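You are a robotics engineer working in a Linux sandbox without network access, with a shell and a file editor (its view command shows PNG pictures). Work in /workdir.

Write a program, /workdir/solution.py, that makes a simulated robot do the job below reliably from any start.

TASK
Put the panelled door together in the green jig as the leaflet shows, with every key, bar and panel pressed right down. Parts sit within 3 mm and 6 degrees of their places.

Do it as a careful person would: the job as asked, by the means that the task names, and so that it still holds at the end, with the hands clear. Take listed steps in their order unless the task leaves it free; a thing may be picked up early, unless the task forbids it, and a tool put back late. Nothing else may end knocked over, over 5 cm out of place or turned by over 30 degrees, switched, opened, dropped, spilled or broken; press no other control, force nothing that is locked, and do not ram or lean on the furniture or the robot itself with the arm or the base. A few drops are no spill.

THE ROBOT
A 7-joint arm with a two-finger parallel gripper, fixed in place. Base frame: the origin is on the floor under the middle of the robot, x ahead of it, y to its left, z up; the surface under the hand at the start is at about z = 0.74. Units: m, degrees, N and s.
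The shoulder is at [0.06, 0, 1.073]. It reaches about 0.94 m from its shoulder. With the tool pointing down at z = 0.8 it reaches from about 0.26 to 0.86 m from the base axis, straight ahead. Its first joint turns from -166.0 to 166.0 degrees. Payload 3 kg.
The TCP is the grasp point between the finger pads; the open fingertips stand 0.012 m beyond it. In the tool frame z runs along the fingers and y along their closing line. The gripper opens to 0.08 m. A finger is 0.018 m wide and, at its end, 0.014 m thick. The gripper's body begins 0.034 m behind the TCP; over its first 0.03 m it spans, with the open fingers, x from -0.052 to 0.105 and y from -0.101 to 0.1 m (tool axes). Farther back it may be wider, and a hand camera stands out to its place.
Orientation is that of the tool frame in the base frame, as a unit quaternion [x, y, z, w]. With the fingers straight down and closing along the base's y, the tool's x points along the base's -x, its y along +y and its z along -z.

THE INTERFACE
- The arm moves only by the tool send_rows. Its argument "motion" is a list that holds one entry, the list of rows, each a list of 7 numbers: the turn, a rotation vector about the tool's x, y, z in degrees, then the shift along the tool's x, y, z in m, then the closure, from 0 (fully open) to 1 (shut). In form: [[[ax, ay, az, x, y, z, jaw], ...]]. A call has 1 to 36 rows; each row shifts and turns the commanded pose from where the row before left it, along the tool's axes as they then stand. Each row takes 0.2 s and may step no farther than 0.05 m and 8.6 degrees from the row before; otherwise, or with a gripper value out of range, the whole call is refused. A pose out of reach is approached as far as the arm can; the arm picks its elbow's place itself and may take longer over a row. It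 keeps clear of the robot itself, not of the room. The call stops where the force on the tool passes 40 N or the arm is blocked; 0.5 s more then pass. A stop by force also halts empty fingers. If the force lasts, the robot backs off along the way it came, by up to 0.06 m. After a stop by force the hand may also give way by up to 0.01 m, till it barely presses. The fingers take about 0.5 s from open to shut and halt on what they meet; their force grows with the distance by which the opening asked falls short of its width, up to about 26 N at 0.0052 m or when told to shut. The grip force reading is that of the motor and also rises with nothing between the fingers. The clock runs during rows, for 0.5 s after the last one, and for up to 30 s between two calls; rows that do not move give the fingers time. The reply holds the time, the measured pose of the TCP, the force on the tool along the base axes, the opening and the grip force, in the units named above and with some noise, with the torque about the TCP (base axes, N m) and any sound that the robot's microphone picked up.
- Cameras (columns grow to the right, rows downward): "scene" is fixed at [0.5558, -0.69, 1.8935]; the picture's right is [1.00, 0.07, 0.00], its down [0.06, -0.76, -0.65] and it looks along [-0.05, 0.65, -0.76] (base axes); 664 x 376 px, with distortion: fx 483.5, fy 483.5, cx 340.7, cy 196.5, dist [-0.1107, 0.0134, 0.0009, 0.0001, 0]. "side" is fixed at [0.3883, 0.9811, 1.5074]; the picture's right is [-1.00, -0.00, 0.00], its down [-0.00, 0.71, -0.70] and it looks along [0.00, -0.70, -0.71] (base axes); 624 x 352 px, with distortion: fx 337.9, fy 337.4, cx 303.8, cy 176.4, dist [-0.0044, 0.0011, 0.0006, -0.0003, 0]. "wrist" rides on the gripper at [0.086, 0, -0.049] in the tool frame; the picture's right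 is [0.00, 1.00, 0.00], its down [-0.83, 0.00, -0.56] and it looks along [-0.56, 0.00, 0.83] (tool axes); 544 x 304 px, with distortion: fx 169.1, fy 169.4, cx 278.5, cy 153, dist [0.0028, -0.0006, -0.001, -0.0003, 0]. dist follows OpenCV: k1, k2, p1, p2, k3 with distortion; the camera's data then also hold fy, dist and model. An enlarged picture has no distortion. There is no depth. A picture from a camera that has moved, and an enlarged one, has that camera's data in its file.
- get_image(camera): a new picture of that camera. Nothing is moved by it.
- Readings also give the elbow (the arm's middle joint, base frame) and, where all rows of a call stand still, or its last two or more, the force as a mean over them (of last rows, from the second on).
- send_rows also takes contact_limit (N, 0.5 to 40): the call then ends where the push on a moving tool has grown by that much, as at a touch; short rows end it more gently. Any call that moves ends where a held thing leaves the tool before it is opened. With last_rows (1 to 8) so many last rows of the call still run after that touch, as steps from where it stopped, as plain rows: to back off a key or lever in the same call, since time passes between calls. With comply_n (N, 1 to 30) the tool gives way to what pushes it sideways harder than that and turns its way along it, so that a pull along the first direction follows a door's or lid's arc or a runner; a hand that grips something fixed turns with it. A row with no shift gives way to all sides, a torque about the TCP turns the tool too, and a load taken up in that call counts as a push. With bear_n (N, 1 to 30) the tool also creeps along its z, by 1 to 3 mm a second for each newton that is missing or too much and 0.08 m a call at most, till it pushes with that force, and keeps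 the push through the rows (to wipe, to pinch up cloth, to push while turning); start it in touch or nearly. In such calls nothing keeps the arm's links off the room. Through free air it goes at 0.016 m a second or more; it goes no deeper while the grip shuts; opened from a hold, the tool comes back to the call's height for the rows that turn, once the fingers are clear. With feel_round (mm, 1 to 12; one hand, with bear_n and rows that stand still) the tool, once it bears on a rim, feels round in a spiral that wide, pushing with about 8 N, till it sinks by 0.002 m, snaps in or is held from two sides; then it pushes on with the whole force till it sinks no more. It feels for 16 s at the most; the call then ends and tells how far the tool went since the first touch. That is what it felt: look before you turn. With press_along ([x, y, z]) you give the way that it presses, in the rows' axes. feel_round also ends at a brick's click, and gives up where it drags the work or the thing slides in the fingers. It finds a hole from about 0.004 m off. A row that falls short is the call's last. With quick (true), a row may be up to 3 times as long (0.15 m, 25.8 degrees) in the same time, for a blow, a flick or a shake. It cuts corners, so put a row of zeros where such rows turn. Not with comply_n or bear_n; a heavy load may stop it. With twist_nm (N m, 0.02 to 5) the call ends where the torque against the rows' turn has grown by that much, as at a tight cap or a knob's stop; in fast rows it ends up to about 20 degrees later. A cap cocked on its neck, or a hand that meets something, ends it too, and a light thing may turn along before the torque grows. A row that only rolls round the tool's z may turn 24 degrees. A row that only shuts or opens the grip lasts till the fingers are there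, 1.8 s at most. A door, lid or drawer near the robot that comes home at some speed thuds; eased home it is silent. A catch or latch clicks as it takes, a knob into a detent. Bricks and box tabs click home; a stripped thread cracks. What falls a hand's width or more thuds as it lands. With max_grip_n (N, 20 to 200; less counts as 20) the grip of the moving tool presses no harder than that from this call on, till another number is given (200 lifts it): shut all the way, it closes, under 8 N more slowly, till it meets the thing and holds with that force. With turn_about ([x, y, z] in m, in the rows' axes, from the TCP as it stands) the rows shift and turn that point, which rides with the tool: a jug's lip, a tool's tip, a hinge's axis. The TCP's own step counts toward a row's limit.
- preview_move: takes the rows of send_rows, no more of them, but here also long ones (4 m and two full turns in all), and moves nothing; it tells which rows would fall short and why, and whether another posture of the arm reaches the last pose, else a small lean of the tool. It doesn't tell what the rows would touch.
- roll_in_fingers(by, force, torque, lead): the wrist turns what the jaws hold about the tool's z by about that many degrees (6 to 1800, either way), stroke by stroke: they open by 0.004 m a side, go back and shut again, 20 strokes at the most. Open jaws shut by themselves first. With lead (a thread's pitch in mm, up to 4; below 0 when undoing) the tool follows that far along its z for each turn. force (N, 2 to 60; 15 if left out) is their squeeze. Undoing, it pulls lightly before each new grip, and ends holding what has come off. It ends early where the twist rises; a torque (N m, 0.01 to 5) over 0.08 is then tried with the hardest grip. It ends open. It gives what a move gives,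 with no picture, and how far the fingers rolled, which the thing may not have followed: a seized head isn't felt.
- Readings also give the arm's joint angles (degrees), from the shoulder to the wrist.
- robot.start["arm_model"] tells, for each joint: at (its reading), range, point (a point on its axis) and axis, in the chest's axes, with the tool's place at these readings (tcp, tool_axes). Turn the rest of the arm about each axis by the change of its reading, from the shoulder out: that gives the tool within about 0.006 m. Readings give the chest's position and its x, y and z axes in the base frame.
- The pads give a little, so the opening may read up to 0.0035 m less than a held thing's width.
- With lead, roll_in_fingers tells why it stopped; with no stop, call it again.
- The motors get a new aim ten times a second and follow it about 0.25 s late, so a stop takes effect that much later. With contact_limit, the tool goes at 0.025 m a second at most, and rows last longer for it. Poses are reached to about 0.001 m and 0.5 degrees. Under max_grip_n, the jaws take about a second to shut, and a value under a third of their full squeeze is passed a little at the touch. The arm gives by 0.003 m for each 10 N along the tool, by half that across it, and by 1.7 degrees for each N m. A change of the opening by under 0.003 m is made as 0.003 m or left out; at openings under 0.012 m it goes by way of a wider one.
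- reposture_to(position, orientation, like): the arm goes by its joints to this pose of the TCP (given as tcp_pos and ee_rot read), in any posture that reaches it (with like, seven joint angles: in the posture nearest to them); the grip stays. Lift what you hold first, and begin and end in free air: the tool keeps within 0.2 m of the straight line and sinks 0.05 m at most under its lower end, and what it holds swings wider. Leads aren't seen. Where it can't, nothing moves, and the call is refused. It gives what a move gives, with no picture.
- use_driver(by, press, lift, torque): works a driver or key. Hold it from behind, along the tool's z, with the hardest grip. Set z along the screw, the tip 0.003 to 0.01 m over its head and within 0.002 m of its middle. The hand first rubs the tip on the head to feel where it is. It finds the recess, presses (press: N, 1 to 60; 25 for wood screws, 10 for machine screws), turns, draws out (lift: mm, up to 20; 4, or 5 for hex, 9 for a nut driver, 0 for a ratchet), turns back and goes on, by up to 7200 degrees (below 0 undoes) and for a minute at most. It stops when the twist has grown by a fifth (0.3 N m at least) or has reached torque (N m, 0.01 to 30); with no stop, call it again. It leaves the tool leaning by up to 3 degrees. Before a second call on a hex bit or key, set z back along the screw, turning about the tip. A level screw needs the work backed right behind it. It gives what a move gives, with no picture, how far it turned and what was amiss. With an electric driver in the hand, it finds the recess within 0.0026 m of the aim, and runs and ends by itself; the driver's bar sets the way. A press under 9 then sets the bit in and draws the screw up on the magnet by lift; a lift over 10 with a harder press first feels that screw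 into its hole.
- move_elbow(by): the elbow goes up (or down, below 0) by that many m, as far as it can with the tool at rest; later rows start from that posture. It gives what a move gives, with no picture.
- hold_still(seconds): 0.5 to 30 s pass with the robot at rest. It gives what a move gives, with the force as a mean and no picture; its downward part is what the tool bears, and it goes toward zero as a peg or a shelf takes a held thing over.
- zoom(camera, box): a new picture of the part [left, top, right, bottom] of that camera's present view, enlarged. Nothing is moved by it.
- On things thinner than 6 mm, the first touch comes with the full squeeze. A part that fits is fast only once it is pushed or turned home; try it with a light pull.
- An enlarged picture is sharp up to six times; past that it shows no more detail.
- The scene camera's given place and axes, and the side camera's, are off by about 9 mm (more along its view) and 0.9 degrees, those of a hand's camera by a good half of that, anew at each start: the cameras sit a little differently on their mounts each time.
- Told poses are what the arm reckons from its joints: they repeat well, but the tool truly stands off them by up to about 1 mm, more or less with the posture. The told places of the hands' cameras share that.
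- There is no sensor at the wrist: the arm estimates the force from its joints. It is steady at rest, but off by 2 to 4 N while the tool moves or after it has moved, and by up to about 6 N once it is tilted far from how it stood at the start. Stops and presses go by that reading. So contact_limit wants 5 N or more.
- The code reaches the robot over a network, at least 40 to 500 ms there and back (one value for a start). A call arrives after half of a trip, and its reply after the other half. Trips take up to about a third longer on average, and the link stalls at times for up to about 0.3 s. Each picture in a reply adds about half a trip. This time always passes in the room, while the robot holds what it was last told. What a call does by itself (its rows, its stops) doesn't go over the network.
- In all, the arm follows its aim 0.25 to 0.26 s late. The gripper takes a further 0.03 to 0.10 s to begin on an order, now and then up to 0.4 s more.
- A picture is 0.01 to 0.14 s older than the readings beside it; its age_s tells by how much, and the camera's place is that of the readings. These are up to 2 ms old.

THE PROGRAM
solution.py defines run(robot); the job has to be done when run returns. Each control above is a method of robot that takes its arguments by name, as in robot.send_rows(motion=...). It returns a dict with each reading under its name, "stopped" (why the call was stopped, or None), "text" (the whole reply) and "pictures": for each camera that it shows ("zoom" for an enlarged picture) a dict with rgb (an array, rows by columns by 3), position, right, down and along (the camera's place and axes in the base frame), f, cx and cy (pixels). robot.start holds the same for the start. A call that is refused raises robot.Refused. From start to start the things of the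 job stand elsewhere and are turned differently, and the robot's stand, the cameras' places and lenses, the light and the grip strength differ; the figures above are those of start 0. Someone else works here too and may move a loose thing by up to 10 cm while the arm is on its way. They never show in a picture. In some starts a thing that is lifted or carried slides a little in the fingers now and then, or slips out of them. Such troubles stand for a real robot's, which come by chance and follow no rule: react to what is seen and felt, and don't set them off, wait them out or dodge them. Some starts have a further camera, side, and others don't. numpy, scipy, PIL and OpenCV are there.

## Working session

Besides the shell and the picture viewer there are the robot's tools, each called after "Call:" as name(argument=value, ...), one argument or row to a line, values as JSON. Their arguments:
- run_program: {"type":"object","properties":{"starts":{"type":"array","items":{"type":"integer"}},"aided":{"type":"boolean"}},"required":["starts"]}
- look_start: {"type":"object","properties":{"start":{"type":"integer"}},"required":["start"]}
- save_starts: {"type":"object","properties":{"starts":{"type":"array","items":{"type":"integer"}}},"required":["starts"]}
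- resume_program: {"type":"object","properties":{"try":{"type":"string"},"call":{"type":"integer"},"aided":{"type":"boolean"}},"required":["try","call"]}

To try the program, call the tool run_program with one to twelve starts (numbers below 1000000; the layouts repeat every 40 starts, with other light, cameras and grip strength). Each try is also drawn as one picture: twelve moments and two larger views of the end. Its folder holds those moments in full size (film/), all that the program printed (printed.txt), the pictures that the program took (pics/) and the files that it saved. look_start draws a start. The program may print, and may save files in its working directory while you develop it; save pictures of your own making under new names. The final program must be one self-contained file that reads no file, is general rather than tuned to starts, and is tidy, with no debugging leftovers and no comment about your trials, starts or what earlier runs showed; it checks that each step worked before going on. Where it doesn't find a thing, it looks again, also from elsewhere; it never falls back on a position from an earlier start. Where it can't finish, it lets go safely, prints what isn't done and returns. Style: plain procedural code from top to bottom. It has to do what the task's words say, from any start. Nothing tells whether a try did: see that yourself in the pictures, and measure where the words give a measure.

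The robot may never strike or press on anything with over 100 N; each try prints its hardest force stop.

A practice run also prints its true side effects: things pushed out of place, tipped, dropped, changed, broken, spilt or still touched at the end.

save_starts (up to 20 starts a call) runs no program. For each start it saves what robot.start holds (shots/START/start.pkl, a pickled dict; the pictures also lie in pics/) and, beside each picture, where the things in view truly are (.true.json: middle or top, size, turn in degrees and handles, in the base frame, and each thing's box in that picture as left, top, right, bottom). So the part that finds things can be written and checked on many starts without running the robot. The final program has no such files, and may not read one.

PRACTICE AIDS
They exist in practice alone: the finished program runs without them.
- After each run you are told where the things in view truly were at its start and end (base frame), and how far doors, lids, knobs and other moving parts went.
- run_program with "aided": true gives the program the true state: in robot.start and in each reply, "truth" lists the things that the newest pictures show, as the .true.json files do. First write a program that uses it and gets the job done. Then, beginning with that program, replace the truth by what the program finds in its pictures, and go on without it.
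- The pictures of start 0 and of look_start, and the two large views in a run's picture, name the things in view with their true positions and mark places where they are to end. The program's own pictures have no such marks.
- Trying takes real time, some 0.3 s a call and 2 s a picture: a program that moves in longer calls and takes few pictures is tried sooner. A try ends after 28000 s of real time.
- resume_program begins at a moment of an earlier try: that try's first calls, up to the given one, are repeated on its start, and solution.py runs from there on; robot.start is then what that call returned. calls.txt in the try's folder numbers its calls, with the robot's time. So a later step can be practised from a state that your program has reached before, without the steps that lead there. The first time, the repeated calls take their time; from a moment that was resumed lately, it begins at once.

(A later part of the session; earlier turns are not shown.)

Call:
run_program(
  starts=[113,117,118,119,120,121,124,125,129,132,122,150],
  aided=true,
)

```text
start 113: the program ran to its end; ended at 1481 s after 1040 calls; force stops 0; side effects: none; picture: runs/063_start113/film.png
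truly, at the start (base frame, m): long mitred stile middle [0.269, 0.588, 0.757], turned 46.0 degrees; short mitred rail middle [0.395, 0.523, 0.757], turned 46.0 degrees; short cross bar middle [0.739, 0.07, 0.754], turned 48.0 degrees; long mitred stile middle [0.317, 0.541, 0.757], turned 46.0 degrees; short mitred rail middle [0.444, 0.475, 0.757], turned 46.0 degrees; short cross bar middle [0.769, 0.043, 0.754], turned 48.0 degrees; long middle bar middle [0.72, 0.114, 0.757], turned 48.0 degrees; walnut panel middle [0.782, -0.104, 0.758], turned -42.0 degrees; walnut panel middle [0.883, 0.008, 0.758], turned -42.0 degrees; oak panel middle [0.832, -0.048, 0.758], turned -42.0 degrees; oak panel middle [0.89, 0.125, 0.758], turned -42.0 degrees; walnut panel middle [0.933, 0.063, 0.758], turned -42.0 degrees; walnut panel middle [0.722, -0.063, 0.758], turned -42.0 degrees; butterfly key middle [0.272, 0.389, 0.76], turned -54.0 degrees; butterfly key middle [0.296, 0.342, 0.76], turned -15.0 degrees; butterfly key middle [0.303, 0.421, 0.76], turned -38.0 degrees
truly, at the end (base frame, m): long mitred stile middle [0.513, 0.243, 0.763], turned -45.0 degrees; short mitred rail middle [0.487, 0.388, 0.763], turned -135.0 degrees; short cross bar middle [0.547, 0.329, 0.766], turned 45.0 degrees; long mitred stile middle [0.632, 0.362, 0.763], turned 135.0 degrees; short mitred rail middle [0.658, 0.217, 0.763], turned 45.0 degrees; short cross bar middle [0.599, 0.276, 0.765], turned 45.0 degrees; long middle bar middle [0.573, 0.302, 0.763], turned 135.0 degrees; walnut panel middle [0.494, 0.329, 0.769], turned -45.0 degrees; walnut panel middle [0.651, 0.277, 0.769], turned -45.0 degrees; oak panel middle [0.599, 0.328, 0.769], turned -45.0 degrees;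 oak panel middle [0.547, 0.277, 0.769], turned -45.0 degrees; walnut panel middle [0.599, 0.224, 0.769], turned -45.0 degrees; walnut panel middle [0.546, 0.381, 0.769], turned -45.0 degrees; butterfly key middle [0.546, 0.449, 0.771], turned -1.0 degrees; butterfly key middle [0.718, 0.276, 0.771], turned -90.0 degrees; butterfly key middle [0.427, 0.329, 0.771], turned -90.0 degrees
real 1687 s; cpu 101 s; MB 387 calls 1040 placed 17

start 117: the program ran to its end; ended at 1356 s after 891 calls; force stops 0; side effects: none; picture: runs/063_start117/film.png
truly, at the start (base frame, m): long mitred stile middle [0.172, 0.618, 0.757], turned 45.0 degrees; short mitred rail middle [0.298, 0.551, 0.757], turned 45.0 degrees; short cross bar middle [0.66, 0.074, 0.754], turned 42.0 degrees; long mitred stile middle [0.22, 0.57, 0.757], turned 45.0 degrees; short mitred rail middle [0.345, 0.502, 0.757], turned 45.0 degrees; short cross bar middle [0.687, 0.044, 0.754], turned 42.0 degrees; long middle bar middle [0.645, 0.12, 0.757], turned 42.0 degrees; walnut panel middle [0.686, -0.103, 0.758], turned -48.0 degrees; walnut panel middle [0.797, -0.002, 0.758], turned -48.0 degrees; oak panel middle [0.741, -0.052, 0.758], turned -48.0 degrees; oak panel middle [0.815, 0.115, 0.758], turned -48.0 degrees; walnut panel middle [0.852, 0.048, 0.758], turned -48.0 degrees; walnut panel middle [0.63, -0.056, 0.758], turned -48.0 degrees; butterfly key middle [0.172, 0.419, 0.76], turned -55.0 degrees; butterfly key middle [0.212, 0.379, 0.76], turned -47.0 degrees; butterfly key middle [0.204, 0.45, 0.76], turned -39.0 degrees
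truly, at the end (base frame, m): long mitred stile middle [0.442, 0.244, 0.763], turned -44.0 degrees; short mitred rail middle [0.414, 0.389, 0.763], turned -134.0 degrees; short cross bar middle [0.474, 0.33, 0.765], turned 46.0 degrees; long mitred stile middle [0.559, 0.364, 0.763], turned 135.0 degrees; short mitred rail middle [0.587, 0.219, 0.763], turned 45.0 degrees; short cross bar middle [0.527, 0.278, 0.765], turned 46.0 degrees; long middle bar middle [0.5, 0.304, 0.763], turned 136.0 degrees; walnut panel middle [0.421, 0.329, 0.769], turned -44.0 degrees; walnut panel middle [0.579, 0.279, 0.769], turned -45.0 degrees; oak panel middle [0.526, 0.33, 0.769], turned -45.0 degrees; oak panel middle [0.474, 0.278, 0.769], turned -44.0 degrees; walnut panel middle [0.527, 0.226, 0.769], turned -44.0 degrees; walnut panel middle [0.474, 0.382, 0.769], turned -44.0 degrees; butterfly key middle [0.473, 0.45, 0.771], turned 1.0 degrees; butterfly key middle [0.647, 0.279, 0.771], turned -89.0 degrees; butterfly key middle [0.354, 0.329, 0.771], turned -90.0 degrees
real 1531 s; cpu 75 s; MB 388 calls 891 placed 17

start 118: the program ran to its end; ended at 1387 s after 916 calls; force stops 0; side effects: none; picture: runs/063_start118/film.png
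truly, at the start (base frame, m): long mitred stile middle [0.185, 0.727, 0.757], turned 46.0 degrees; short mitred rail middle [0.312, 0.663, 0.757], turned 46.0 degrees; short cross bar middle [0.652, 0.252, 0.754], turned 44.0 degrees; long mitred stile middle [0.234, 0.68, 0.757], turned 46.0 degrees; short mitred rail middle [0.361, 0.616, 0.757], turned 46.0 degrees; short cross bar middle [0.68, 0.223, 0.754], turned 44.0 degrees; long middle bar middle [0.635, 0.297, 0.757], turned 44.0 degrees; walnut panel middle [0.684, 0.076, 0.758], turned -46.0 degrees; walnut panel middle [0.791, 0.181, 0.758], turned -46.0 degrees; oak panel middle [0.738, 0.129, 0.758], turned -46.0 degrees; oak panel middle [0.805, 0.299, 0.758], turned -46.0 degrees; walnut panel middle [0.845, 0.234, 0.758], turned -46.0 degrees; walnut panel middle [0.626, 0.121, 0.758], turned -46.0 degrees; butterfly key middle [0.18, 0.509, 0.76], turned 30.0 degrees; butterfly key middle [0.231, 0.489, 0.76], turned -46.0 degrees; butterfly key middle [0.222, 0.56, 0.76], turned -38.0 degrees
truly, at the end (base frame, m): long mitred stile middle [0.442, 0.385, 0.763], turned -45.0 degrees; short mitred rail middle [0.416, 0.53, 0.763], turned -135.0 degrees; short cross bar middle [0.475, 0.471, 0.766], turned 45.0 degrees; long mitred stile middle [0.561, 0.504, 0.763], turned 135.0 degrees; short mitred rail middle [0.587, 0.359, 0.763], turned 45.0 degrees; short cross bar middle [0.528, 0.418, 0.765], turned 45.0 degrees; long middle bar middle [0.501, 0.445, 0.763], turned 135.0 degrees; walnut panel middle [0.423, 0.471, 0.769], turned -45.0 degrees; walnut panel middle [0.58, 0.418, 0.769], turned -45.0 degrees; oak panel middle [0.528, 0.471, 0.769], turned -45.0 degrees; oak panel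 middle [0.475, 0.419, 0.769], turned -45.0 degrees; walnut panel middle [0.528, 0.366, 0.769], turned -45.0 degrees; walnut panel middle [0.475, 0.523, 0.769], turned -45.0 degrees; butterfly key middle [0.648, 0.418, 0.771], turned -90.0 degrees; butterfly key middle [0.475, 0.591, 0.771], turned 0.0 degrees; butterfly key middle [0.355, 0.47, 0.771], turned -90.0 degrees
real 1546 s; cpu 81 s; MB 381 calls 916 placed 17

start 119: the program ran to its end; ended at 1334 s after 945 calls; force stops 0; side effects: none; picture: runs/063_start119/film.png
truly, at the start (base frame, m): long mitred stile middle [0.202, 0.575, 0.757], turned 48.0 degrees; short mitred rail middle [0.331, 0.514, 0.757], turned 48.0 degrees; short cross bar middle [0.698, 0.049, 0.754], turned 50.0 degrees; long mitred stile middle [0.252, 0.529, 0.757], turned 48.0 degrees; short mitred rail middle [0.381, 0.468, 0.757], turned 48.0 degrees; short cross bar middle [0.729, 0.023, 0.754], turned 50.0 degrees; long middle bar middle [0.677, 0.092, 0.757], turned 50.0 degrees; walnut panel middle [0.748, -0.123, 0.758], turned -40.0 degrees; walnut panel middle [0.844, -0.008, 0.758], turned -40.0 degrees; oak panel middle [0.796, -0.065, 0.758], turned -40.0 degrees; oak panel middle [0.846, 0.11, 0.758], turned -40.0 degrees; walnut panel middle [0.936, 0.074, 0.758], turned -150.0 degrees; walnut panel middle [0.686, -0.084, 0.758], turned -40.0 degrees; butterfly key middle [0.144, 0.364, 0.752], turned 56.0 degrees; butterfly key middle [0.234, 0.327, 0.76], turned 32.0 degrees; butterfly key middle [0.24, 0.399, 0.76], turned -98.0 degrees
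truly, at the end (base frame, m): long mitred stile middle [0.477, 0.207, 0.763], turned -45.0 degrees; short mitred rail middle [0.451, 0.352, 0.763], turned -135.0 degrees; short cross bar middle [0.51, 0.293, 0.766], turned 45.0 degrees; long mitred stile middle [0.596, 0.326, 0.763], turned 135.0 degrees; short mitred rail middle [0.622, 0.181, 0.763], turned 45.0 degrees; short cross bar middle [0.563, 0.241, 0.765], turned 45.0 degrees; long middle bar middle [0.536, 0.267, 0.763], turned 135.0 degrees; walnut panel middle [0.563, 0.188, 0.769], turned -45.0 degrees; walnut panel middle [0.458, 0.293, 0.769], turned -45.0 degrees; oak panel middle [0.562, 0.293, 0.769], turned -45.0 degrees; oak panel middle [0.51, 0.241, 0.769], turned -45.0 degrees; walnut panel middle [0.51, 0.345, 0.769], turned -135.0 degrees; walnut panel middle [0.615, 0.241, 0.769], turned -45.0 degrees; butterfly key middle [0.682, 0.24, 0.771], turned 90.0 degrees; butterfly key middle [0.51, 0.413, 0.771], turned 0.0 degrees; butterfly key middle [0.563, 0.12, 0.771], turned -180.0 degrees
real 1497 s; cpu 86 s; MB 387 calls 945 placed 17

start 120: the program ran to its end; ended at 1389 s after 902 calls; force stops 1, the hardest at 40 N; side effects: none; picture: runs/063_start120/film.png
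truly, at the start (base frame, m): long mitred stile middle [0.199, 0.567, 0.757], turned 45.0 degrees; short mitred rail middle [0.324, 0.5, 0.757], turned 45.0 degrees; short cross bar middle [0.704, 0.065, 0.754], turned 45.0 degrees; long mitred stile middle [0.247, 0.519, 0.757], turned 45.0 degrees; short mitred rail middle [0.372, 0.451, 0.757], turned 45.0 degrees; short cross bar middle [0.732, 0.036, 0.754], turned 45.0 degrees; long middle bar middle [0.688, 0.11, 0.757], turned 45.0 degrees; walnut panel middle [0.737, -0.111, 0.758], turned -45.0 degrees; walnut panel middle [0.844, -0.006, 0.758], turned -45.0 degrees; oak panel middle [0.79, -0.058, 0.758], turned -45.0 degrees; oak panel middle [0.857, 0.112, 0.758], turned -45.0 degrees; walnut panel middle [0.921, 0.058, 0.758], turned -116.0 degrees; walnut panel middle [0.679, -0.067, 0.758], turned -45.0 degrees; butterfly key middle [0.199, 0.368, 0.76], turned -55.0 degrees; butterfly key middle [0.23, 0.312, 0.76], turned -70.0 degrees; butterfly key middle [0.231, 0.399, 0.76], turned -39.0 degrees
truly, at the end (base frame, m): long mitred stile middle [0.478, 0.207, 0.763], turned -45.0 degrees; short mitred rail middle [0.452, 0.353, 0.763], turned -135.0 degrees; short cross bar middle [0.511, 0.293, 0.766], turned 45.0 degrees; long mitred stile middle [0.596, 0.326, 0.763], turned 135.0 degrees; short mitred rail middle [0.623, 0.181, 0.763], turned 45.0 degrees; short cross bar middle [0.564, 0.241, 0.765], turned 45.0 degrees; long middle bar middle [0.537, 0.267, 0.763], turned 135.0 degrees; walnut panel middle [0.459, 0.293, 0.769], turned -45.0 degrees; walnut panel middle [0.616, 0.241, 0.769], turned -45.0 degrees; oak panel middle [0.563, 0.293, 0.769], turned -45.0 degrees;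 oak panel middle [0.511, 0.241, 0.769], turned -45.0 degrees; walnut panel middle [0.564, 0.189, 0.769], turned -135.0 degrees; walnut panel middle [0.511, 0.345, 0.769], turned -45.0 degrees; butterfly key middle [0.511, 0.413, 0.771], turned 0.0 degrees; butterfly key middle [0.684, 0.241, 0.771], turned -89.0 degrees; butterfly key middle [0.391, 0.292, 0.771], turned -90.0 degrees
real 1529 s; cpu 89 s; MB 374 calls 902 placed 17

start 121: the program ran to its end; ended at 1357 s after 889 calls; force stops 0; side effects: none; picture: runs/063_start121/film.png
truly, at the start (base frame, m): long mitred stile middle [0.446, 0.255, 0.757], turned -4.0 degrees; short mitred rail middle [0.48, 0.117, 0.757], turned -4.0 degrees; short cross bar middle [0.428, -0.453, 0.754], turned 2.0 degrees; long mitred stile middle [0.442, 0.187, 0.757], turned -4.0 degrees; short mitred rail middle [0.475, 0.049, 0.757], turned -4.0 degrees; short cross bar middle [0.43, -0.493, 0.754], turned 2.0 degrees; long middle bar middle [0.446, -0.408, 0.757], turned 2.0 degrees; walnut panel middle [0.334, -0.605, 0.758], turned -88.0 degrees; walnut panel middle [0.484, -0.598, 0.758], turned -88.0 degrees; oak panel middle [0.409, -0.601, 0.758], turned -88.0 degrees; oak panel middle [0.573, -0.521, 0.758], turned -88.0 degrees; walnut panel middle [0.574, -0.602, 0.758], turned -170.0 degrees; walnut panel middle [0.321, -0.533, 0.758], turned -88.0 degrees; butterfly key middle [0.283, 0.156, 0.76], turned 39.0 degrees; butterfly key middle [0.294, 0.066, 0.76], turned -96.0 degrees; butterfly key middle [0.334, 0.137, 0.76], turned -53.0 degrees
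truly, at the end (base frame, m): long mitred stile middle [0.384, -0.191, 0.763], turned -90.0 degrees; short mitred rail middle [0.468, -0.07, 0.763], turned -180.0 degrees; short cross bar middle [0.468, -0.154, 0.765], turned 0.0 degrees; long mitred stile middle [0.551, -0.191, 0.763], turned 90.0 degrees; short mitred rail middle [0.468, -0.312, 0.763], turned 0.0 degrees; short cross bar middle [0.468, -0.228, 0.766], turned 0.0 degrees; long middle bar middle [0.468, -0.191, 0.763], turned 90.0 degrees; walnut panel middle [0.43, -0.118, 0.769], turned -90.0 degrees; walnut panel middle [0.504, -0.265, 0.769], turned -90.0 degrees; oak panel middle [0.504, -0.191, 0.769], turned -90.0 degrees; oak panel middle [0.43, -0.191, 0.769], turned -90.0 degrees; walnut panel middle [0.431, -0.265, 0.769], turned -180.0 degrees; walnut panel middle [0.505, -0.117, 0.769], turned -90.0 degrees; butterfly key middle [0.552, -0.07, 0.771], turned 134.0 degrees; butterfly key middle [0.552, -0.313, 0.771], turned 46.0 degrees; butterfly key middle [0.383, -0.069, 0.771], turned -135.0 degrees
real 1470 s; cpu 70 s; MB 380 calls 889 placed 17

start 124: the program ran to its end; ended at 1414 s after 933 calls; force stops 0; side effects: none; picture: runs/063_start124/film.png
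truly, at the start (base frame, m): long mitred stile middle [0.263, 0.681, 0.757], turned 48.0 degrees; short mitred rail middle [0.353, 0.548, 0.757], turned 48.0 degrees; short cross bar middle [0.696, 0.111, 0.754], turned 46.0 degrees; long mitred stile middle [0.275, 0.563, 0.757], turned 48.0 degrees; short mitred rail middle [0.403, 0.502, 0.757], turned 48.0 degrees; short cross bar middle [0.724, 0.083, 0.754], turned 46.0 degrees; long middle bar middle [0.678, 0.156, 0.757], turned 46.0 degrees; walnut panel middle [0.732, -0.064, 0.758], turned -44.0 degrees; walnut panel middle [0.836, 0.044, 0.758], turned -44.0 degrees; oak panel middle [0.784, -0.01, 0.758], turned -44.0 degrees; oak panel middle [0.848, 0.161, 0.758], turned -44.0 degrees; walnut panel middle [0.932, 0.107, 0.758], turned -6.0 degrees; walnut panel middle [0.673, -0.021, 0.758], turned -44.0 degrees; butterfly key middle [0.235, 0.41, 0.76], turned -52.0 degrees; butterfly key middle [0.276, 0.372, 0.76], turned -44.0 degrees; butterfly key middle [0.265, 0.443, 0.76], turned -36.0 degrees
truly, at the end (base frame, m): long mitred stile middle [0.477, 0.279, 0.763], turned -45.0 degrees; short mitred rail middle [0.451, 0.424, 0.763], turned -135.0 degrees; short cross bar middle [0.51, 0.364, 0.766], turned 45.0 degrees; long mitred stile middle [0.596, 0.397, 0.763], turned 135.0 degrees; short mitred rail middle [0.622, 0.252, 0.763], turned 45.0 degrees; short cross bar middle [0.562, 0.312, 0.765], turned 45.0 degrees; long middle bar middle [0.536, 0.338, 0.763], turned 135.0 degrees; walnut panel middle [0.615, 0.312, 0.769], turned -45.0 degrees; walnut panel middle [0.563, 0.259, 0.769], turned -45.0 degrees; oak panel middle [0.562, 0.365, 0.769], turned -45.0 degrees; oak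 panel middle [0.51, 0.312, 0.769], turned -45.0 degrees; walnut panel middle [0.458, 0.365, 0.769], turned 45.0 degrees; walnut panel middle [0.51, 0.417, 0.769], turned -45.0 degrees; butterfly key middle [0.51, 0.485, 0.771], turned 0.0 degrees; butterfly key middle [0.683, 0.311, 0.771], turned -90.0 degrees; butterfly key middle [0.39, 0.365, 0.771], turned -90.0 degrees
real 1599 s; cpu 82 s; MB 381 calls 933 placed 17

start 125: the program ran to its end; ended at 1802 s after 1047 calls; force stops 0; side effects: none; picture: runs/063_start125/film.png
truly, at the start (base frame, m): long mitred stile middle [0.171, 0.666, 0.757], turned 42.0 degrees; short mitred rail middle [0.292, 0.593, 0.757], turned 42.0 degrees; short cross bar middle [0.645, 0.16, 0.754], turned 46.0 degrees; long mitred stile middle [0.216, 0.616, 0.757], turned 42.0 degrees; short mitred rail middle [0.338, 0.542, 0.757], turned 42.0 degrees; short cross bar middle [0.674, 0.132, 0.754], turned 46.0 degrees; long middle bar middle [0.628, 0.205, 0.757], turned 46.0 degrees; walnut panel middle [0.682, -0.015, 0.758], turned -44.0 degrees; walnut panel middle [0.787, 0.093, 0.758], turned -44.0 degrees; oak panel middle [0.734, 0.039, 0.758], turned -44.0 degrees; oak panel middle [0.797, 0.211, 0.758], turned -44.0 degrees; walnut panel middle [0.839, 0.147, 0.758], turned -44.0 degrees; walnut panel middle [0.624, 0.028, 0.758], turned -44.0 degrees; butterfly key middle [0.16, 0.467, 0.76], turned -58.0 degrees; butterfly key middle [0.198, 0.425, 0.76], turned -50.0 degrees; butterfly key middle [0.194, 0.497, 0.76], turned -42.0 degrees
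truly, at the end (base frame, m): long mitred stile middle [0.441, 0.314, 0.763], turned -45.0 degrees; short mitred rail middle [0.415, 0.459, 0.763], turned -135.0 degrees; short cross bar middle [0.474, 0.4, 0.766], turned 45.0 degrees; long mitred stile middle [0.56, 0.433, 0.763], turned 135.0 degrees; short mitred rail middle [0.586, 0.288, 0.763], turned 45.0 degrees; short cross bar middle [0.527, 0.348, 0.766], turned 45.0 degrees; long middle bar middle [0.501, 0.374, 0.763], turned 135.0 degrees; walnut panel middle [0.527, 0.295, 0.769], turned -45.0 degrees; walnut panel middle [0.422, 0.399, 0.769], turned -45.0 degrees; oak panel middle [0.474, 0.347, 0.769], turned -45.0 degrees; oak panel middle [0.527, 0.4, 0.769], turned -45.0 degrees; walnut panel middle [0.579, 0.347, 0.769], turned -45.0 degrees; walnut panel middle [0.475, 0.452, 0.769], turned -45.0 degrees; butterfly key middle [0.527, 0.227, 0.771], turned 0.0 degrees; butterfly key middle [0.354, 0.4, 0.771], turned -91.0 degrees; butterfly key middle [0.647, 0.347, 0.771], turned -90.0 degrees
real 1944 s; cpu 111 s; MB 380 calls 1047 placed 17

start 129: the program ran to its end; ended at 1588 s after 902 calls; force stops 0; side effects: none; picture: runs/063_start129/film.png
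truly, at the start (base frame, m): long mitred stile middle [0.167, 0.664, 0.757], turned 44.0 degrees; short mitred rail middle [0.291, 0.595, 0.757], turned 44.0 degrees; short cross bar middle [0.655, 0.166, 0.754], turned 47.0 degrees; long mitred stile middle [0.214, 0.615, 0.757], turned 44.0 degrees; short mitred rail middle [0.338, 0.546, 0.757], turned 44.0 degrees; short cross bar middle [0.684, 0.139, 0.754], turned 47.0 degrees; long middle bar middle [0.636, 0.211, 0.757], turned 47.0 degrees; walnut panel middle [0.696, -0.008, 0.758], turned -43.0 degrees; walnut panel middle [0.798, 0.103, 0.758], turned -43.0 degrees; oak panel middle [0.747, 0.047, 0.758], turned -43.0 degrees; oak panel middle [0.805, 0.221, 0.758], turned -43.0 degrees; walnut panel middle [0.885, 0.159, 0.758], turned 133.0 degrees; walnut panel middle [0.636, 0.034, 0.758], turned -43.0 degrees; butterfly key middle [0.142, 0.472, 0.76], turned -103.0 degrees; butterfly key middle [0.209, 0.413, 0.76], turned -165.0 degrees; butterfly key middle [0.196, 0.496, 0.76], turned -40.0 degrees
truly, at the end (base frame, m): long mitred stile middle [0.441, 0.314, 0.763], turned -45.0 degrees; short mitred rail middle [0.415, 0.458, 0.763], turned -135.0 degrees; short cross bar middle [0.475, 0.399, 0.766], turned 45.0 degrees; long mitred stile middle [0.56, 0.432, 0.763], turned 135.0 degrees; short mitred rail middle [0.586, 0.288, 0.763], turned 45.0 degrees; short cross bar middle [0.527, 0.347, 0.765], turned 45.0 degrees; long middle bar middle [0.501, 0.373, 0.763], turned 135.0 degrees; walnut panel middle [0.423, 0.399, 0.769], turned -45.0 degrees; walnut panel middle [0.579, 0.347, 0.769], turned -45.0 degrees; oak panel middle [0.527, 0.399, 0.769], turned -45.0 degrees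; oak panel middle [0.475, 0.347, 0.769], turned -45.0 degrees; walnut panel middle [0.527, 0.295, 0.769], turned 135.0 degrees; walnut panel middle [0.474, 0.452, 0.769], turned -45.0 degrees; butterfly key middle [0.474, 0.519, 0.771], turned 180.0 degrees; butterfly key middle [0.647, 0.347, 0.771], turned 90.0 degrees; butterfly key middle [0.354, 0.399, 0.771], turned -90.0 degrees
real 1710 s; cpu 75 s; MB 380 calls 902 placed 17

start 132: the program ran to its end; ended at 1358 s after 903 calls; force stops 0; side effects: none; picture: runs/063_start132/film.png
truly, at the start (base frame, m): long mitred stile middle [0.16, 0.539, 0.757], turned 44.0 degrees; short mitred rail middle [0.285, 0.471, 0.757], turned 44.0 degrees; short cross bar middle [0.626, 0.025, 0.754], turned 45.0 degrees; long mitred stile middle [0.208, 0.49, 0.757], turned 44.0 degrees; short mitred rail middle [0.333, 0.423, 0.757], turned 44.0 degrees; short cross bar middle [0.654, -0.003, 0.754], turned 45.0 degrees; long middle bar middle [0.609, 0.07, 0.757], turned 45.0 degrees; walnut panel middle [0.66, -0.15, 0.758], turned -45.0 degrees; walnut panel middle [0.766, -0.044, 0.758], turned -45.0 degrees; oak panel middle [0.713, -0.097, 0.758], turned -45.0 degrees; oak panel middle [0.779, 0.073, 0.758], turned -45.0 degrees; walnut panel middle [0.819, 0.009, 0.758], turned -45.0 degrees; walnut panel middle [0.602, -0.106, 0.758], turned -45.0 degrees; butterfly key middle [0.16, 0.339, 0.76], turned -56.0 degrees; butterfly key middle [0.199, 0.299, 0.76], turned -48.0 degrees; butterfly key middle [0.192, 0.371, 0.76], turned -40.0 degrees
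truly, at the end (base frame, m): long mitred stile middle [0.406, 0.207, 0.763], turned -45.0 degrees; short mitred rail middle [0.38, 0.352, 0.763], turned -135.0 degrees; short cross bar middle [0.439, 0.293, 0.765], turned 45.0 degrees; long mitred stile middle [0.524, 0.326, 0.763], turned 135.0 degrees; short mitred rail middle [0.551, 0.181, 0.763], turned 45.0 degrees; short cross bar middle [0.491, 0.241, 0.766], turned 45.0 degrees; long middle bar middle [0.465, 0.267, 0.763], turned 135.0 degrees; walnut panel middle [0.387, 0.292, 0.769], turned -45.0 degrees; walnut panel middle [0.544, 0.24, 0.769], turned -45.0 degrees; oak panel middle [0.491, 0.293, 0.769], turned -45.0 degrees; oak panel middle [0.439, 0.241, 0.769], turned -45.0 degrees; walnut panel middle [0.491, 0.188, 0.769], turned -45.0 degrees; walnut panel middle [0.439, 0.345, 0.769], turned -45.0 degrees; butterfly key middle [0.438, 0.413, 0.771], turned 0.0 degrees; butterfly key middle [0.611, 0.24, 0.771], turned -90.0 degrees; butterfly key middle [0.319, 0.293, 0.771], turned -90.0 degrees
real 1498 s; cpu 72 s; MB 380 calls 903 placed 17

start 122: the program ran to its end; ended at 1596 s after 1052 calls; force stops 0; side effects: none; picture: runs/063_start122/film.png
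truly, at the start (base frame, m): long mitred stile middle [0.234, 0.485, 0.757], turned 39.0 degrees; short mitred rail middle [0.353, 0.406, 0.757], turned 39.0 degrees; short cross bar middle [0.729, -0.033, 0.754], turned 47.0 degrees; long mitred stile middle [0.277, 0.432, 0.757], turned 39.0 degrees; short mitred rail middle [0.396, 0.354, 0.757], turned 39.0 degrees; short cross bar middle [0.758, -0.06, 0.754], turned 47.0 degrees; long middle bar middle [0.71, 0.012, 0.757], turned 47.0 degrees; walnut panel middle [0.77, -0.207, 0.758], turned -43.0 degrees; walnut panel middle [0.872, -0.097, 0.758], turned -43.0 degrees; oak panel middle [0.821, -0.152, 0.758], turned -43.0 degrees; oak panel middle [0.88, 0.021, 0.758], turned -43.0 degrees; walnut panel middle [0.922, -0.042, 0.758], turned -43.0 degrees; walnut panel middle [0.71, -0.165, 0.758], turned -43.0 degrees; butterfly key middle [0.201, 0.31, 0.76], turned 6.0 degrees; butterfly key middle [0.241, 0.26, 0.76], turned -15.0 degrees; butterfly key middle [0.251, 0.315, 0.76], turned -45.0 degrees
truly, at the end (base frame, m): long mitred stile middle [0.478, 0.136, 0.763], turned -45.0 degrees; short mitred rail middle [0.623, 0.11, 0.763], turned 45.0 degrees; short cross bar middle [0.511, 0.222, 0.765], turned 45.0 degrees; long mitred stile middle [0.596, 0.255, 0.763], turned 135.0 degrees; short mitred rail middle [0.452, 0.281, 0.763], turned -135.0 degrees; short cross bar middle [0.563, 0.169, 0.765], turned 45.0 degrees; long middle bar middle [0.537, 0.195, 0.763], turned 135.0 degrees; walnut panel middle [0.458, 0.222, 0.769], turned -45.0 degrees; walnut panel middle [0.615, 0.169, 0.769], turned -45.0 degrees; oak panel middle [0.563, 0.222, 0.769], turned -45.0 degrees; oak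 panel middle [0.511, 0.169, 0.769], turned -45.0 degrees; walnut panel middle [0.563, 0.117, 0.769], turned -45.0 degrees; walnut panel middle [0.511, 0.274, 0.769], turned -45.0 degrees; butterfly key middle [0.683, 0.17, 0.771], turned 90.0 degrees; butterfly key middle [0.563, 0.05, 0.771], turned 0.0 degrees; butterfly key middle [0.391, 0.222, 0.771], turned -90.0 degrees
real 1681 s; cpu 157 s; MB 398 calls 1052 placed 17

start 150: the program ran to its end; ended at 1755 s after 1101 calls; force stops 0; side effects: none; picture: runs/063_start150/film.png
truly, at the start (base frame, m): long mitred stile middle [0.292, 0.557, 0.757], turned 52.0 degrees; short mitred rail middle [0.356, 0.414, 0.757], turned 41.0 degrees; short cross bar middle [0.718, -0.046, 0.754], turned 52.0 degrees; long mitred stile middle [0.279, 0.438, 0.757], turned 41.0 degrees; short mitred rail middle [0.4, 0.363, 0.757], turned 41.0 degrees; short cross bar middle [0.749, -0.07, 0.754], turned 52.0 degrees; long middle bar middle [0.696, -0.003, 0.757], turned 52.0 degrees; walnut panel middle [0.773, -0.216, 0.758], turned -38.0 degrees; walnut panel middle [0.865, -0.097, 0.758], turned -38.0 degrees; oak panel middle [0.819, -0.156, 0.758], turned -38.0 degrees; oak panel middle [0.864, 0.021, 0.758], turned -38.0 degrees; walnut panel middle [0.912, -0.038, 0.758], turned -38.0 degrees; walnut panel middle [0.71, -0.179, 0.758], turned -38.0 degrees; butterfly key middle [0.167, 0.267, 0.752], turned 45.0 degrees; butterfly key middle [0.259, 0.248, 0.76], turned -51.0 degrees; butterfly key middle [0.271, 0.313, 0.76], turned 116.0 degrees
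truly, at the end (base frame, m): long mitred stile middle [0.477, 0.136, 0.763], turned -45.0 degrees; short mitred rail middle [0.451, 0.281, 0.763], turned -135.0 degrees; short cross bar middle [0.511, 0.222, 0.765], turned 45.0 degrees; long mitred stile middle [0.596, 0.255, 0.763], turned 135.0 degrees; short mitred rail middle [0.622, 0.11, 0.763], turned 45.0 degrees; short cross bar middle [0.563, 0.169, 0.765], turned 45.0 degrees; long middle bar middle [0.537, 0.195, 0.763], turned 135.0 degrees; walnut panel middle [0.458, 0.222, 0.769], turned -45.0 degrees; walnut panel middle [0.615, 0.169, 0.769], turned -45.0 degrees; oak panel middle [0.563, 0.222, 0.769], turned -45.0 degrees; oak panel middle [0.511, 0.17, 0.769], turned -45.0 degrees; walnut panel middle [0.563, 0.117, 0.769], turned -45.0 degrees; walnut panel middle [0.51, 0.274, 0.769], turned -45.0 degrees; butterfly key middle [0.683, 0.169, 0.771], turned 90.0 degrees; butterfly key middle [0.51, 0.342, 0.771], turned 0.0 degrees; butterfly key middle [0.563, 0.049, 0.771], turned -180.0 degrees
real 1777 s; cpu 125 s; MB 380 calls 1101 placed 17
```

```bash
cd /workdir && export OMP_NUM_THREADS=1 && cat dev/odd.py | head -40; python dev/odd.py $(ls runs | grep '^063') 2>&1 | cut -c1-260 | head -90
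```

```text
exec(open('/workdir/dev/lib.py').read())
import re
HOME={'stile':(0,18),'rail':(0,18),'middle':(0,18),'cross':(5,18),'key':(5,30),'panel':(5,25)}
def state(o,J):
    t=o['truth']; t=t['things'] if isinstance(t,dict) else t
    s=''; n=0
    for x in t:
        c=apply(inv(J),np.array(x['centre'])*1000)
        if abs(c[0])<135 and abs(c[1])<100 and c[2]<45:
            k=[k for k in HOME if k in x['name']]
            if not k: continue
            n+=1
            d=np.round(np.array(x['foot_top_z'])*1000-754-HOME[k[0]])
            if np.abs(d).max()>1 or x['tilt']>1: s+=' %s(%.0f %.0f|%d,%d t%d)'%(k[0][0].upper(),c[0],c[1],*d,x['tilt'])
    return '%d:%s'%(n,s)
for run in sys.argv[1:]:
    D=load(run); txt=open(f'/workdir/runs/{run}/dbg.txt').read(); old=''; out=run
    for m in re.finditer(r'^(\d+)\|v\d+ parts',txt,re.M):
        o=D['log'][int(m.group(1))-1][2]
        if isinstance(o,str) or not o.get('truth'): continue
        s=state(o,world['jig'])
        if s.split(':')[1]!=old: out+='\n   @%s %s'%(m.group(1),s)
        old=s.split(':')[1]
    print(out)
063_start113
   @503 10: C(-39 -2|0,9 t3) C(36 -2|0,2 t1)
   @568 11: C(37 -1|0,2 t1)
   @660 12:
063_start117
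   @428 9: C(-37 1|0,4 t1)
   @520 11: C(-37 1|0,3 t1)
   @552 12: C(-38 2|0,3 t1)
063_start118
063_start119
063_start120
063_start121
063_start122
063_start124
   @438 9: C(-38 2|0,4 t2)
   @502 10: C(37 2|0,2 t1)
063_start125
063_start129
063_start132
063_start150
```

```bash
cd /workdir && export OMP_NUM_THREADS=1 && for r in 063_start113 063_start117; do echo == $r; awk '/===== 9 /,/===== 11 /' runs/$r/dbg.txt | grep -v "steer\|rated\|roomiest\|last look\|feel\|examine\|plan\|-- call" | cut -c1-150 | head -75; done
```

```text
== 063_start113
371|v74 ===== 9 cross bar
375|v76 off [198.84 261.    11.84]
382|v77 grip 11.20 [-0.27  0.17 -0.33  0.    0.   -0.11] [3.1 0.7 1.7]
385|v78 load [0.63 0.64 0.78] [-0.18  0.11 -0.04 -0.02 -0.    0.52]
387|v79 load [0.78 0.55 0.87] [-0.06 -0.02  0.01  0.03 -0.09  0.03]
387|v79 door [-0.39 -0.36  0.03 -0.01 -0.01 -0.02]
390|v79 BAR XA (15, 15) send_rows
391|v79 BAR XA (16, 16) send_rows
393|v79 BAR XA (12, 12) send_rows
394|v80 load [0.81 0.51 0.75] [-0.01  0.45  0.04 -0.02 -0.19 -0.44]
394|v80 door [-0.57 -0.33  0.11 -0.01 -0.   -0.  ]
394|v80 first nudge [75.55  1.04 12.12] [-74.84  -0.01  11.36] [ 2.1 -0.1  3.8]
396|v81 load [0.82 0.86 0.77] [-0.06  0.02  0.03  0.   -0.05 -0.1 ]
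396|v81 door [-0.73 -0.53  0.18  0.   -0.   -0.01]
396|v81 first nudge [75.59  0.77 11.91] [-74.81   0.51  11.01] [2.7 0.3 3.8]
397|v81 first 11.38
397|v81 left 11.38 [ -0.08  -0.15 -11.38   0.07  -0.15   0.47]
398|v82 load [0.83 0.76 0.88] [-0.03  0.02  0.04  0.   -0.07 -0.01]
398|v82 off [ 0.36  0.54 12.09]
399|v82 BAR XA (11, 12) send_rows
404|v82 touch 11.58
405|v82 BAR XA (11, 11) send_rows
405|v82 bear 8 11.28 [ 1.1 -0.2  8.3] None
406|v82 rub 1.20 8 [ 0.6  0.4 -0.4] over 9.98 [2.9 2.  7. ] None
407|v82 BAR XA (9, 10) send_rows
407|v82 rub 1.80 8 [ 0.  -0.1 -1.7] over 8.28 [3.5 0.9 5.1] None
408|v82 BAR XA (7, 7) send_rows
408|v82 rub 2.40 8 [ 0.9 -0.8 -2.5] over 5.78 [ 5.3 -0.5  9.1] None
409|v82 BAR XA (6, 7) send_rows
409|v82 bear 15 6.48 [ 2.3 -2.3 14.7] None
410|v82 BAR XA (0, 0) send_rows
410|v82 rub 1.20 15 [-0.7  1.1 -7.4] over -1.62 [ 0.6  1.1 15.5] None
411|v82 bear 22 -0.42 [-1.7  0.3 21.8] None
413|v82 press -0.42
417|v82 touch 0.47
418|v82 bear 8 0.47 [ 1.5 -0.4  8.1] None
419|v82 rub 1.20 8 [ 1.8  0.  -0.3] over -0.13 [4.3 1.2 7.3] None
420|v82 bear 15 0.07 [ 2.5 -1.4 15.2] None
421|v82 bear 22 0.07 [-0.1 -3.2 21.2] None
422|v82 bear 29 0.07 [-3.1 -5.4 29.3] None
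424|v82 press 0.07
428|v82 touch 0.23
429|v82 bear 8 0.23 [ 0.  -1.2  7.5] None
430|v82 bear 15 0.13 [-2.8 -3.  16.2] None
431|v82 bear 22 0.13 [-4.3 -3.9 20.8] None
432|v82 bear 29 0.13 [-7.2 -3.8 30. ] None
434|v82 press 0.13
436|v83 jig 0.91 [-0.11  0.47 -0.01]
436|v83 parts [0.79 0.84 0.83 0.81 0.56 0.65 0.63 0.45 0.68 0.71] []
436|v83 ===== 10 cross bar
440|v85 off [175.6  235.78  11.29]
447|v86 grip 11.20 [-0.37 -0.28  0.44 -0.26  0.01  0.05] [2.6 0.1 2.3]
450|v87 load [0.64 0.77 0.81] [-0.14  0.17  1.01  0.01 -0.6   0.52]
452|v88 load [0.76 0.75 0.87] [-0.06 -0.01  0.04  0.01 -0.03  0.02]
452|v88 door [-0.65 -0.78  0.13  0.02 -0.01  0.  ]
457|v88 BAR XB (15, 16) send_rows
458|v88 BAR XB (12, 14) send_rows
459|v89 load [0.86 0.52 0.91] [-0.05  0.31  0.02 -0.02 -0.06 -0.5 ]
459|v89 door [-0.51 -0.77  0.2   0.   -0.01  0.  ]
459|v89 first nudge [74.94  1.11 12.06] [-75.46  -0.1   12.1 ] [2.7 0.3 0.6]
461|v90 load [0.87 0.77 0.88] [ 0.06  0.1   0.04 -0.01 -0.01 -0.13]
461|v90 door [-0.72 -0.89  0.04  0.02 -0.01 -0.  ]
461|v90 first nudge [75.48  0.64 12.01] [-74.91   0.1   12.09] [1.1 0.2 1.3]
462|v90 BAR XB (12, 12) send_rows
462|v90 first 10.89
462|v90 left 10.89 [ -0.51  -0.24 -10.89   0.14  -0.2    0.47]
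463|v91 load [0.88 0.77 0.91] [-0.01 -0.03 -0.02 -0.01 -0.11 -0.1 ]
463|v91 off [ 0.71  0.9  11.67]
469|v91 touch 11.76
470|v91 bear 8 11.66 [-2.  -1.8  8.5] None
471|v91 BAR XB (11, 11) send_rows
471|v91 rub 1.20 8 [ 1.   1.1 -0.8] over 9.76 [2.6 1.1 5.1] None
472|v91 BAR XB (9, 10) send_rows
472|v91 rub 1.80 8 [ 0.8 -1.1 -1.6] over 8.16 [4.2 1.2 5.1] None
473|v91 BAR XB (7, 8) send_rows
== 063_start117
371|v74 ===== 9 cross bar
375|v76 off [189.8  256.17  12.2 ]
382|v77 grip 11.20 [-0.58 -0.16 -0.14  0.    0.    0.13] [ 1.1 -0.1  0.7]
385|v78 load [0.51 0.89 0.84] [ 0.07  0.03 -1.87  0.11  0.37  0.35]
387|v79 load [0.78 0.64 0.7 ] [-0.04  0.19 -0.1   0.03 -0.11 -0.2 ]
387|v79 door [ 0.02  0.18  0.05  0.   -0.   -0.01]
389|v79 BAR XA (15, 15) send_rows
390|v79 BAR XA (12, 12) send_rows
391|v80 load [0.94 0.93 0.89] [ 0.06  0.05 -0.04  0.03 -0.02 -0.09]
391|v80 door [-0.21  0.16  0.05 -0.   -0.01 -0.02]
391|v80 first nudge [75.06  0.41 12.89] [-75.34   0.16  13.16] [-1.9 -0.6  5.3]
392|v80 BAR S- (0, 1, 2) send_rows
392|v80 BAR XA (6, 8) send_rows
392|v80 first 7.97
392|v80 left 7.97 [-0.63 -0.07 -7.97 -0.03 -0.21  0.04]
393|v81 load [0.95 0.95 0.94] [ 0.13 -0.01 -0.04  0.08 -0.29 -0.  ]
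393|v81 off [0.19 0.57 8.62]
399|v81 touch 8.18
400|v81 BAR XA (5, 6) send_rows
400|v81 bear 8 5.88 [-1.8 -0.3  4.2] None
401|v81 BAR S- (0, 3, 4) send_rows
401|v81 BAR XA (0, 0) send_rows
401|v81 rub 1.20 8 [ 1.4  0.8 -7.8] over -0.82 [-1.   0.3  7. ] None
402|v81 bear 15 0.28 [-4.2 -1.9 16.5] None
403|v81 bear 22 0.28 [-6.4 -3.6 23.6] None
405|v81 BAR S- (0, 0, 0) send_rows
405|v81 BAR XA (0, 10) send_rows
405|v81 press 0.28
408|v81 BAR S- (0, 2, 2) send_rows
408|v81 BAR XA (0, 4) send_rows
409|v81 BAR S- (0, 3, 4) send_rows
409|v81 BAR XA (0, 1) send_rows
409|v81 touch -0.28
410|v81 BAR XA (0, 0) send_rows
410|v81 bear 8 -0.28 [-2.2 -2.3  9.2] None
411|v81 bear 15 -0.38 [-4.4 -3.9 15.7] None
412|v81 bear 22 -0.38 [-5.9 -5.2 22. ] None
413|v81 bear 29 -0.38 [-6.  -6.9 28.3] None
415|v81 BAR S- (0, 0, 0) send_rows
415|v81 BAR XA (0, 10) send_rows
415|v81 press -0.38
418|v81 BAR XA (0, 8) send_rows
419|v81 BAR S- (0, 2, 3) send_rows
419|v81 BAR XA (0, 3) send_rows
419|v81 touch 1.78
420|v81 BAR XA (0, 2) send_rows
420|v81 bear 8 1.68 [-0.1 -1.9  9.4] None
421|v81 BAR S- (0, 0, 0) send_rows
421|v81 BAR XA (0, 0) send_rows
421|v81 BAR S+ (0, 1, 2) send_rows
421|v81 rub 1.20 8 [ 1.4 -0.5 -2.1] over -0.62 [ 1.  -0.6  7.8] None
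422|v81 bear 15 -0.32 [-1.2 -1.6 15.3] None
423|v81 bear 22 -0.32 [-0.6 -2.9 22.2] None
424|v81 bear 29 -0.32 [-2.6 -4.5 29.7] None
426|v81 BAR XA (0, 4) send_rows
426|v81 BAR S+ (0, 0, 0) send_rows
426|v81 press -0.32
428|v82 jig 0.91 [-0.38  0.1  -0.06]
428|v82 parts [0.86 0.87 0.84 0.82 0.66 0.63 0.66 0.61 0.66 0.58] []
428|v82 ===== 10 cross bar
432|v84 off [164.56 233.72  12.13]
439|v85 grip 11.20 [ 0.05  0.55 -0.32  0.15 -0.07 -0.06] [ 0.9 -0.5 -0.8]
442|v86 load [0.25 0.8  0.79] [ 0.11  0.07  1.87 -0.05  5.94 -0.52]
444|v87 load [0.55 0.85 0.88] [ 0.1   0.16 -0.51 -0.02 -0.45 -0.14]
444|v87 door [ 0.92  1.4   0.08 -0.    0.    0.05]
445|v87 BAR XB (14, 17) send_rows
446|v87 BAR XB (13, 15) send_rows
447|v87 BAR XA (0, 3) send_rows
447|v87 BAR XB (12, 15) send_rows
448|v87 BAR XA (0, 4) send_rows
448|v87 BAR XB (13, 16) send_rows
449|v87 BAR XB (12, 15) send_rows
450|v87 BAR XB (12, 13) send_rows
451|v88 load [0.74 0.9  0.67] [ 0.01  0.02  0.64  0.01 -0.12 -0.02]
451|v88 door [1.07 0.99 0.18 0.   0.   0.05]
```

```bash
cd /workdir && export OMP_NUM_THREADS=1 && awk -F'|' '$1>=476 && $1<=570' runs/063_start113/dbg.txt | grep "BAR\|press\|parts\|=====" | cut -c1-120 | tr '\n' ';' | sed 's/ send_rows//g; s/|v[0-9]*//g'; echo; echo; for r in runs/061_* runs/063_*; do echo -n "${r#runs/}: "; awk '/===== 17 /,0' $r/dbg.txt | grep "BAR\|STOP" | sed 's/ send_rows//g; s/|v[0-9]*//g; s/BAR //' | cut -c1-30 | tr '\n' ';' | cut -c1-330; echo; done
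```

```text
477 BAR XA (0, 1);478 BAR XB (0, 1);478 press 0.06;483 BAR XB (0, 0);488 BAR S- (0, 0, 0);488 BAR XA (0, 10);488 BAR XB (0, 10);488 press -0.03;491 BAR XA (0, 6);491 BAR XB (0, 6);492 BAR S- (0, 2, 3);492 BAR XA (0, 3);492 BAR XB (0, 3);493 BAR XA (0, 2);493 BAR XB (0, 2);494 BAR XA (0, 3);494 BAR XB (2, 2);495 BAR XA (0, 4);495 BAR XB (1, 1);496 BAR S- (0, 0, 0);496 BAR XA (0, 9);496 BAR XB (0, 0);501 BAR XB (0, 2);501 press -0.27;503 parts [0.83 0.83 0.82 0.81 0.57 0.64 0.58 0.53 0.62 0.38 0.76] [9];506 BAR S- (0, 2, 2);506 BAR XA (1, 4);507 BAR S- (0, 3, 4);507 BAR XA (0, 0);512 BAR S- (0, 0, 0);512 BAR XA (0, 10);512 press -0.12;515 BAR S- (0, 2, 2);515 BAR XA (0, 4);516 BAR S- (0, 3, 4);516 BAR XA (0, 1);517 BAR XA (0, 0);521 BAR XA (0, 1);522 BAR S- (0, 0, 0);522 BAR XA (0, 10);522 press -0.03;525 BAR S- (0, 1, 2);525 BAR XA (0, 5);526 BAR XA (0, 3);527 BAR XA (0, 2);528 BAR S- (0, 0, 0);528 BAR XA (0, 0);533 press -0.47;533 ===== 11 oak panel;566 press 0.03;568 parts [0.81 0.84 0.8  0.83 0.57 0.62 0.61 0.46 0.76 0.74 0.42 0.5 ] [10];

061_start105: 
061_start106: 
061_start107: 
061_start108: 
061_start109: 
061_start110: 
061_start111: 
061_start112: 
061_start114: 
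061_start115: 
061_start116: 775 XB (0, 0);780 XB (0, 1);784 XB (0, 0);790 XB (0, 1);833 XB (0, 0);838 XB (0, 1);842 XB (0, 0);848 XB (0, 1);852 XB (0, 0);

061_start56: 
063_start113: 
063_start117: 740 XA (0, 4);743 XA (0, 3);749 XA (0, 4);752 XA (0, 3);776 XA (0, 0);780 XA (0, 3);784 XA (0, 0);

063_start118: 800 XA (0, 0);805 XA (0, 1);809 XA (0, 0);815 XA (0, 1);829 XA (0, 0);834 XA (0, 1);838 XA (0, 0);844 XA (0, 1);848 XA (0, 0);

063_start119: 
063_start120: 
063_start121: 775 XB (0, 0);780 XB (0, 1);794 XB (0, 0);800 XB (0, 1);833 XB (0, 0);838 XB (0, 1);842 XB (0, 0);848 XB (0, 1);852 XB (0, 0);858 XB (0, 1);

063_start122: 
063_start124: 811 XA (0, 0);811 XB (0, 0);816 XA (0, 1);816 XB (0, 1);820 XA (0, 0);820 XB (0, 0);822 XB (0, 1);838 XB (0, 0);844 XB (0, 1);877 XB (0, 0);

063_start125: 
063_start129: 726 XA (0, 1);733 XA (0, 0);789 XA (0, 1);793 XA (0, 0);799 XA (0, 1);806 XA (0, 0);808 XA (0, 1);813 XA (0, 0);818 XA (0, 1);822 XA (0, 0);830 XA (0, 1);834 XA (0, 0);

063_start132: 787 XB (0, 0);792 XB (0, 1);807 XB (0, 0);814 XB (0, 1);847 XB (0, 0);852 XB (0, 1);857 XB (0, 0);862 XB (0, 1);866 XB (0, 0);872 XB (0, 1);

063_start150: 
```

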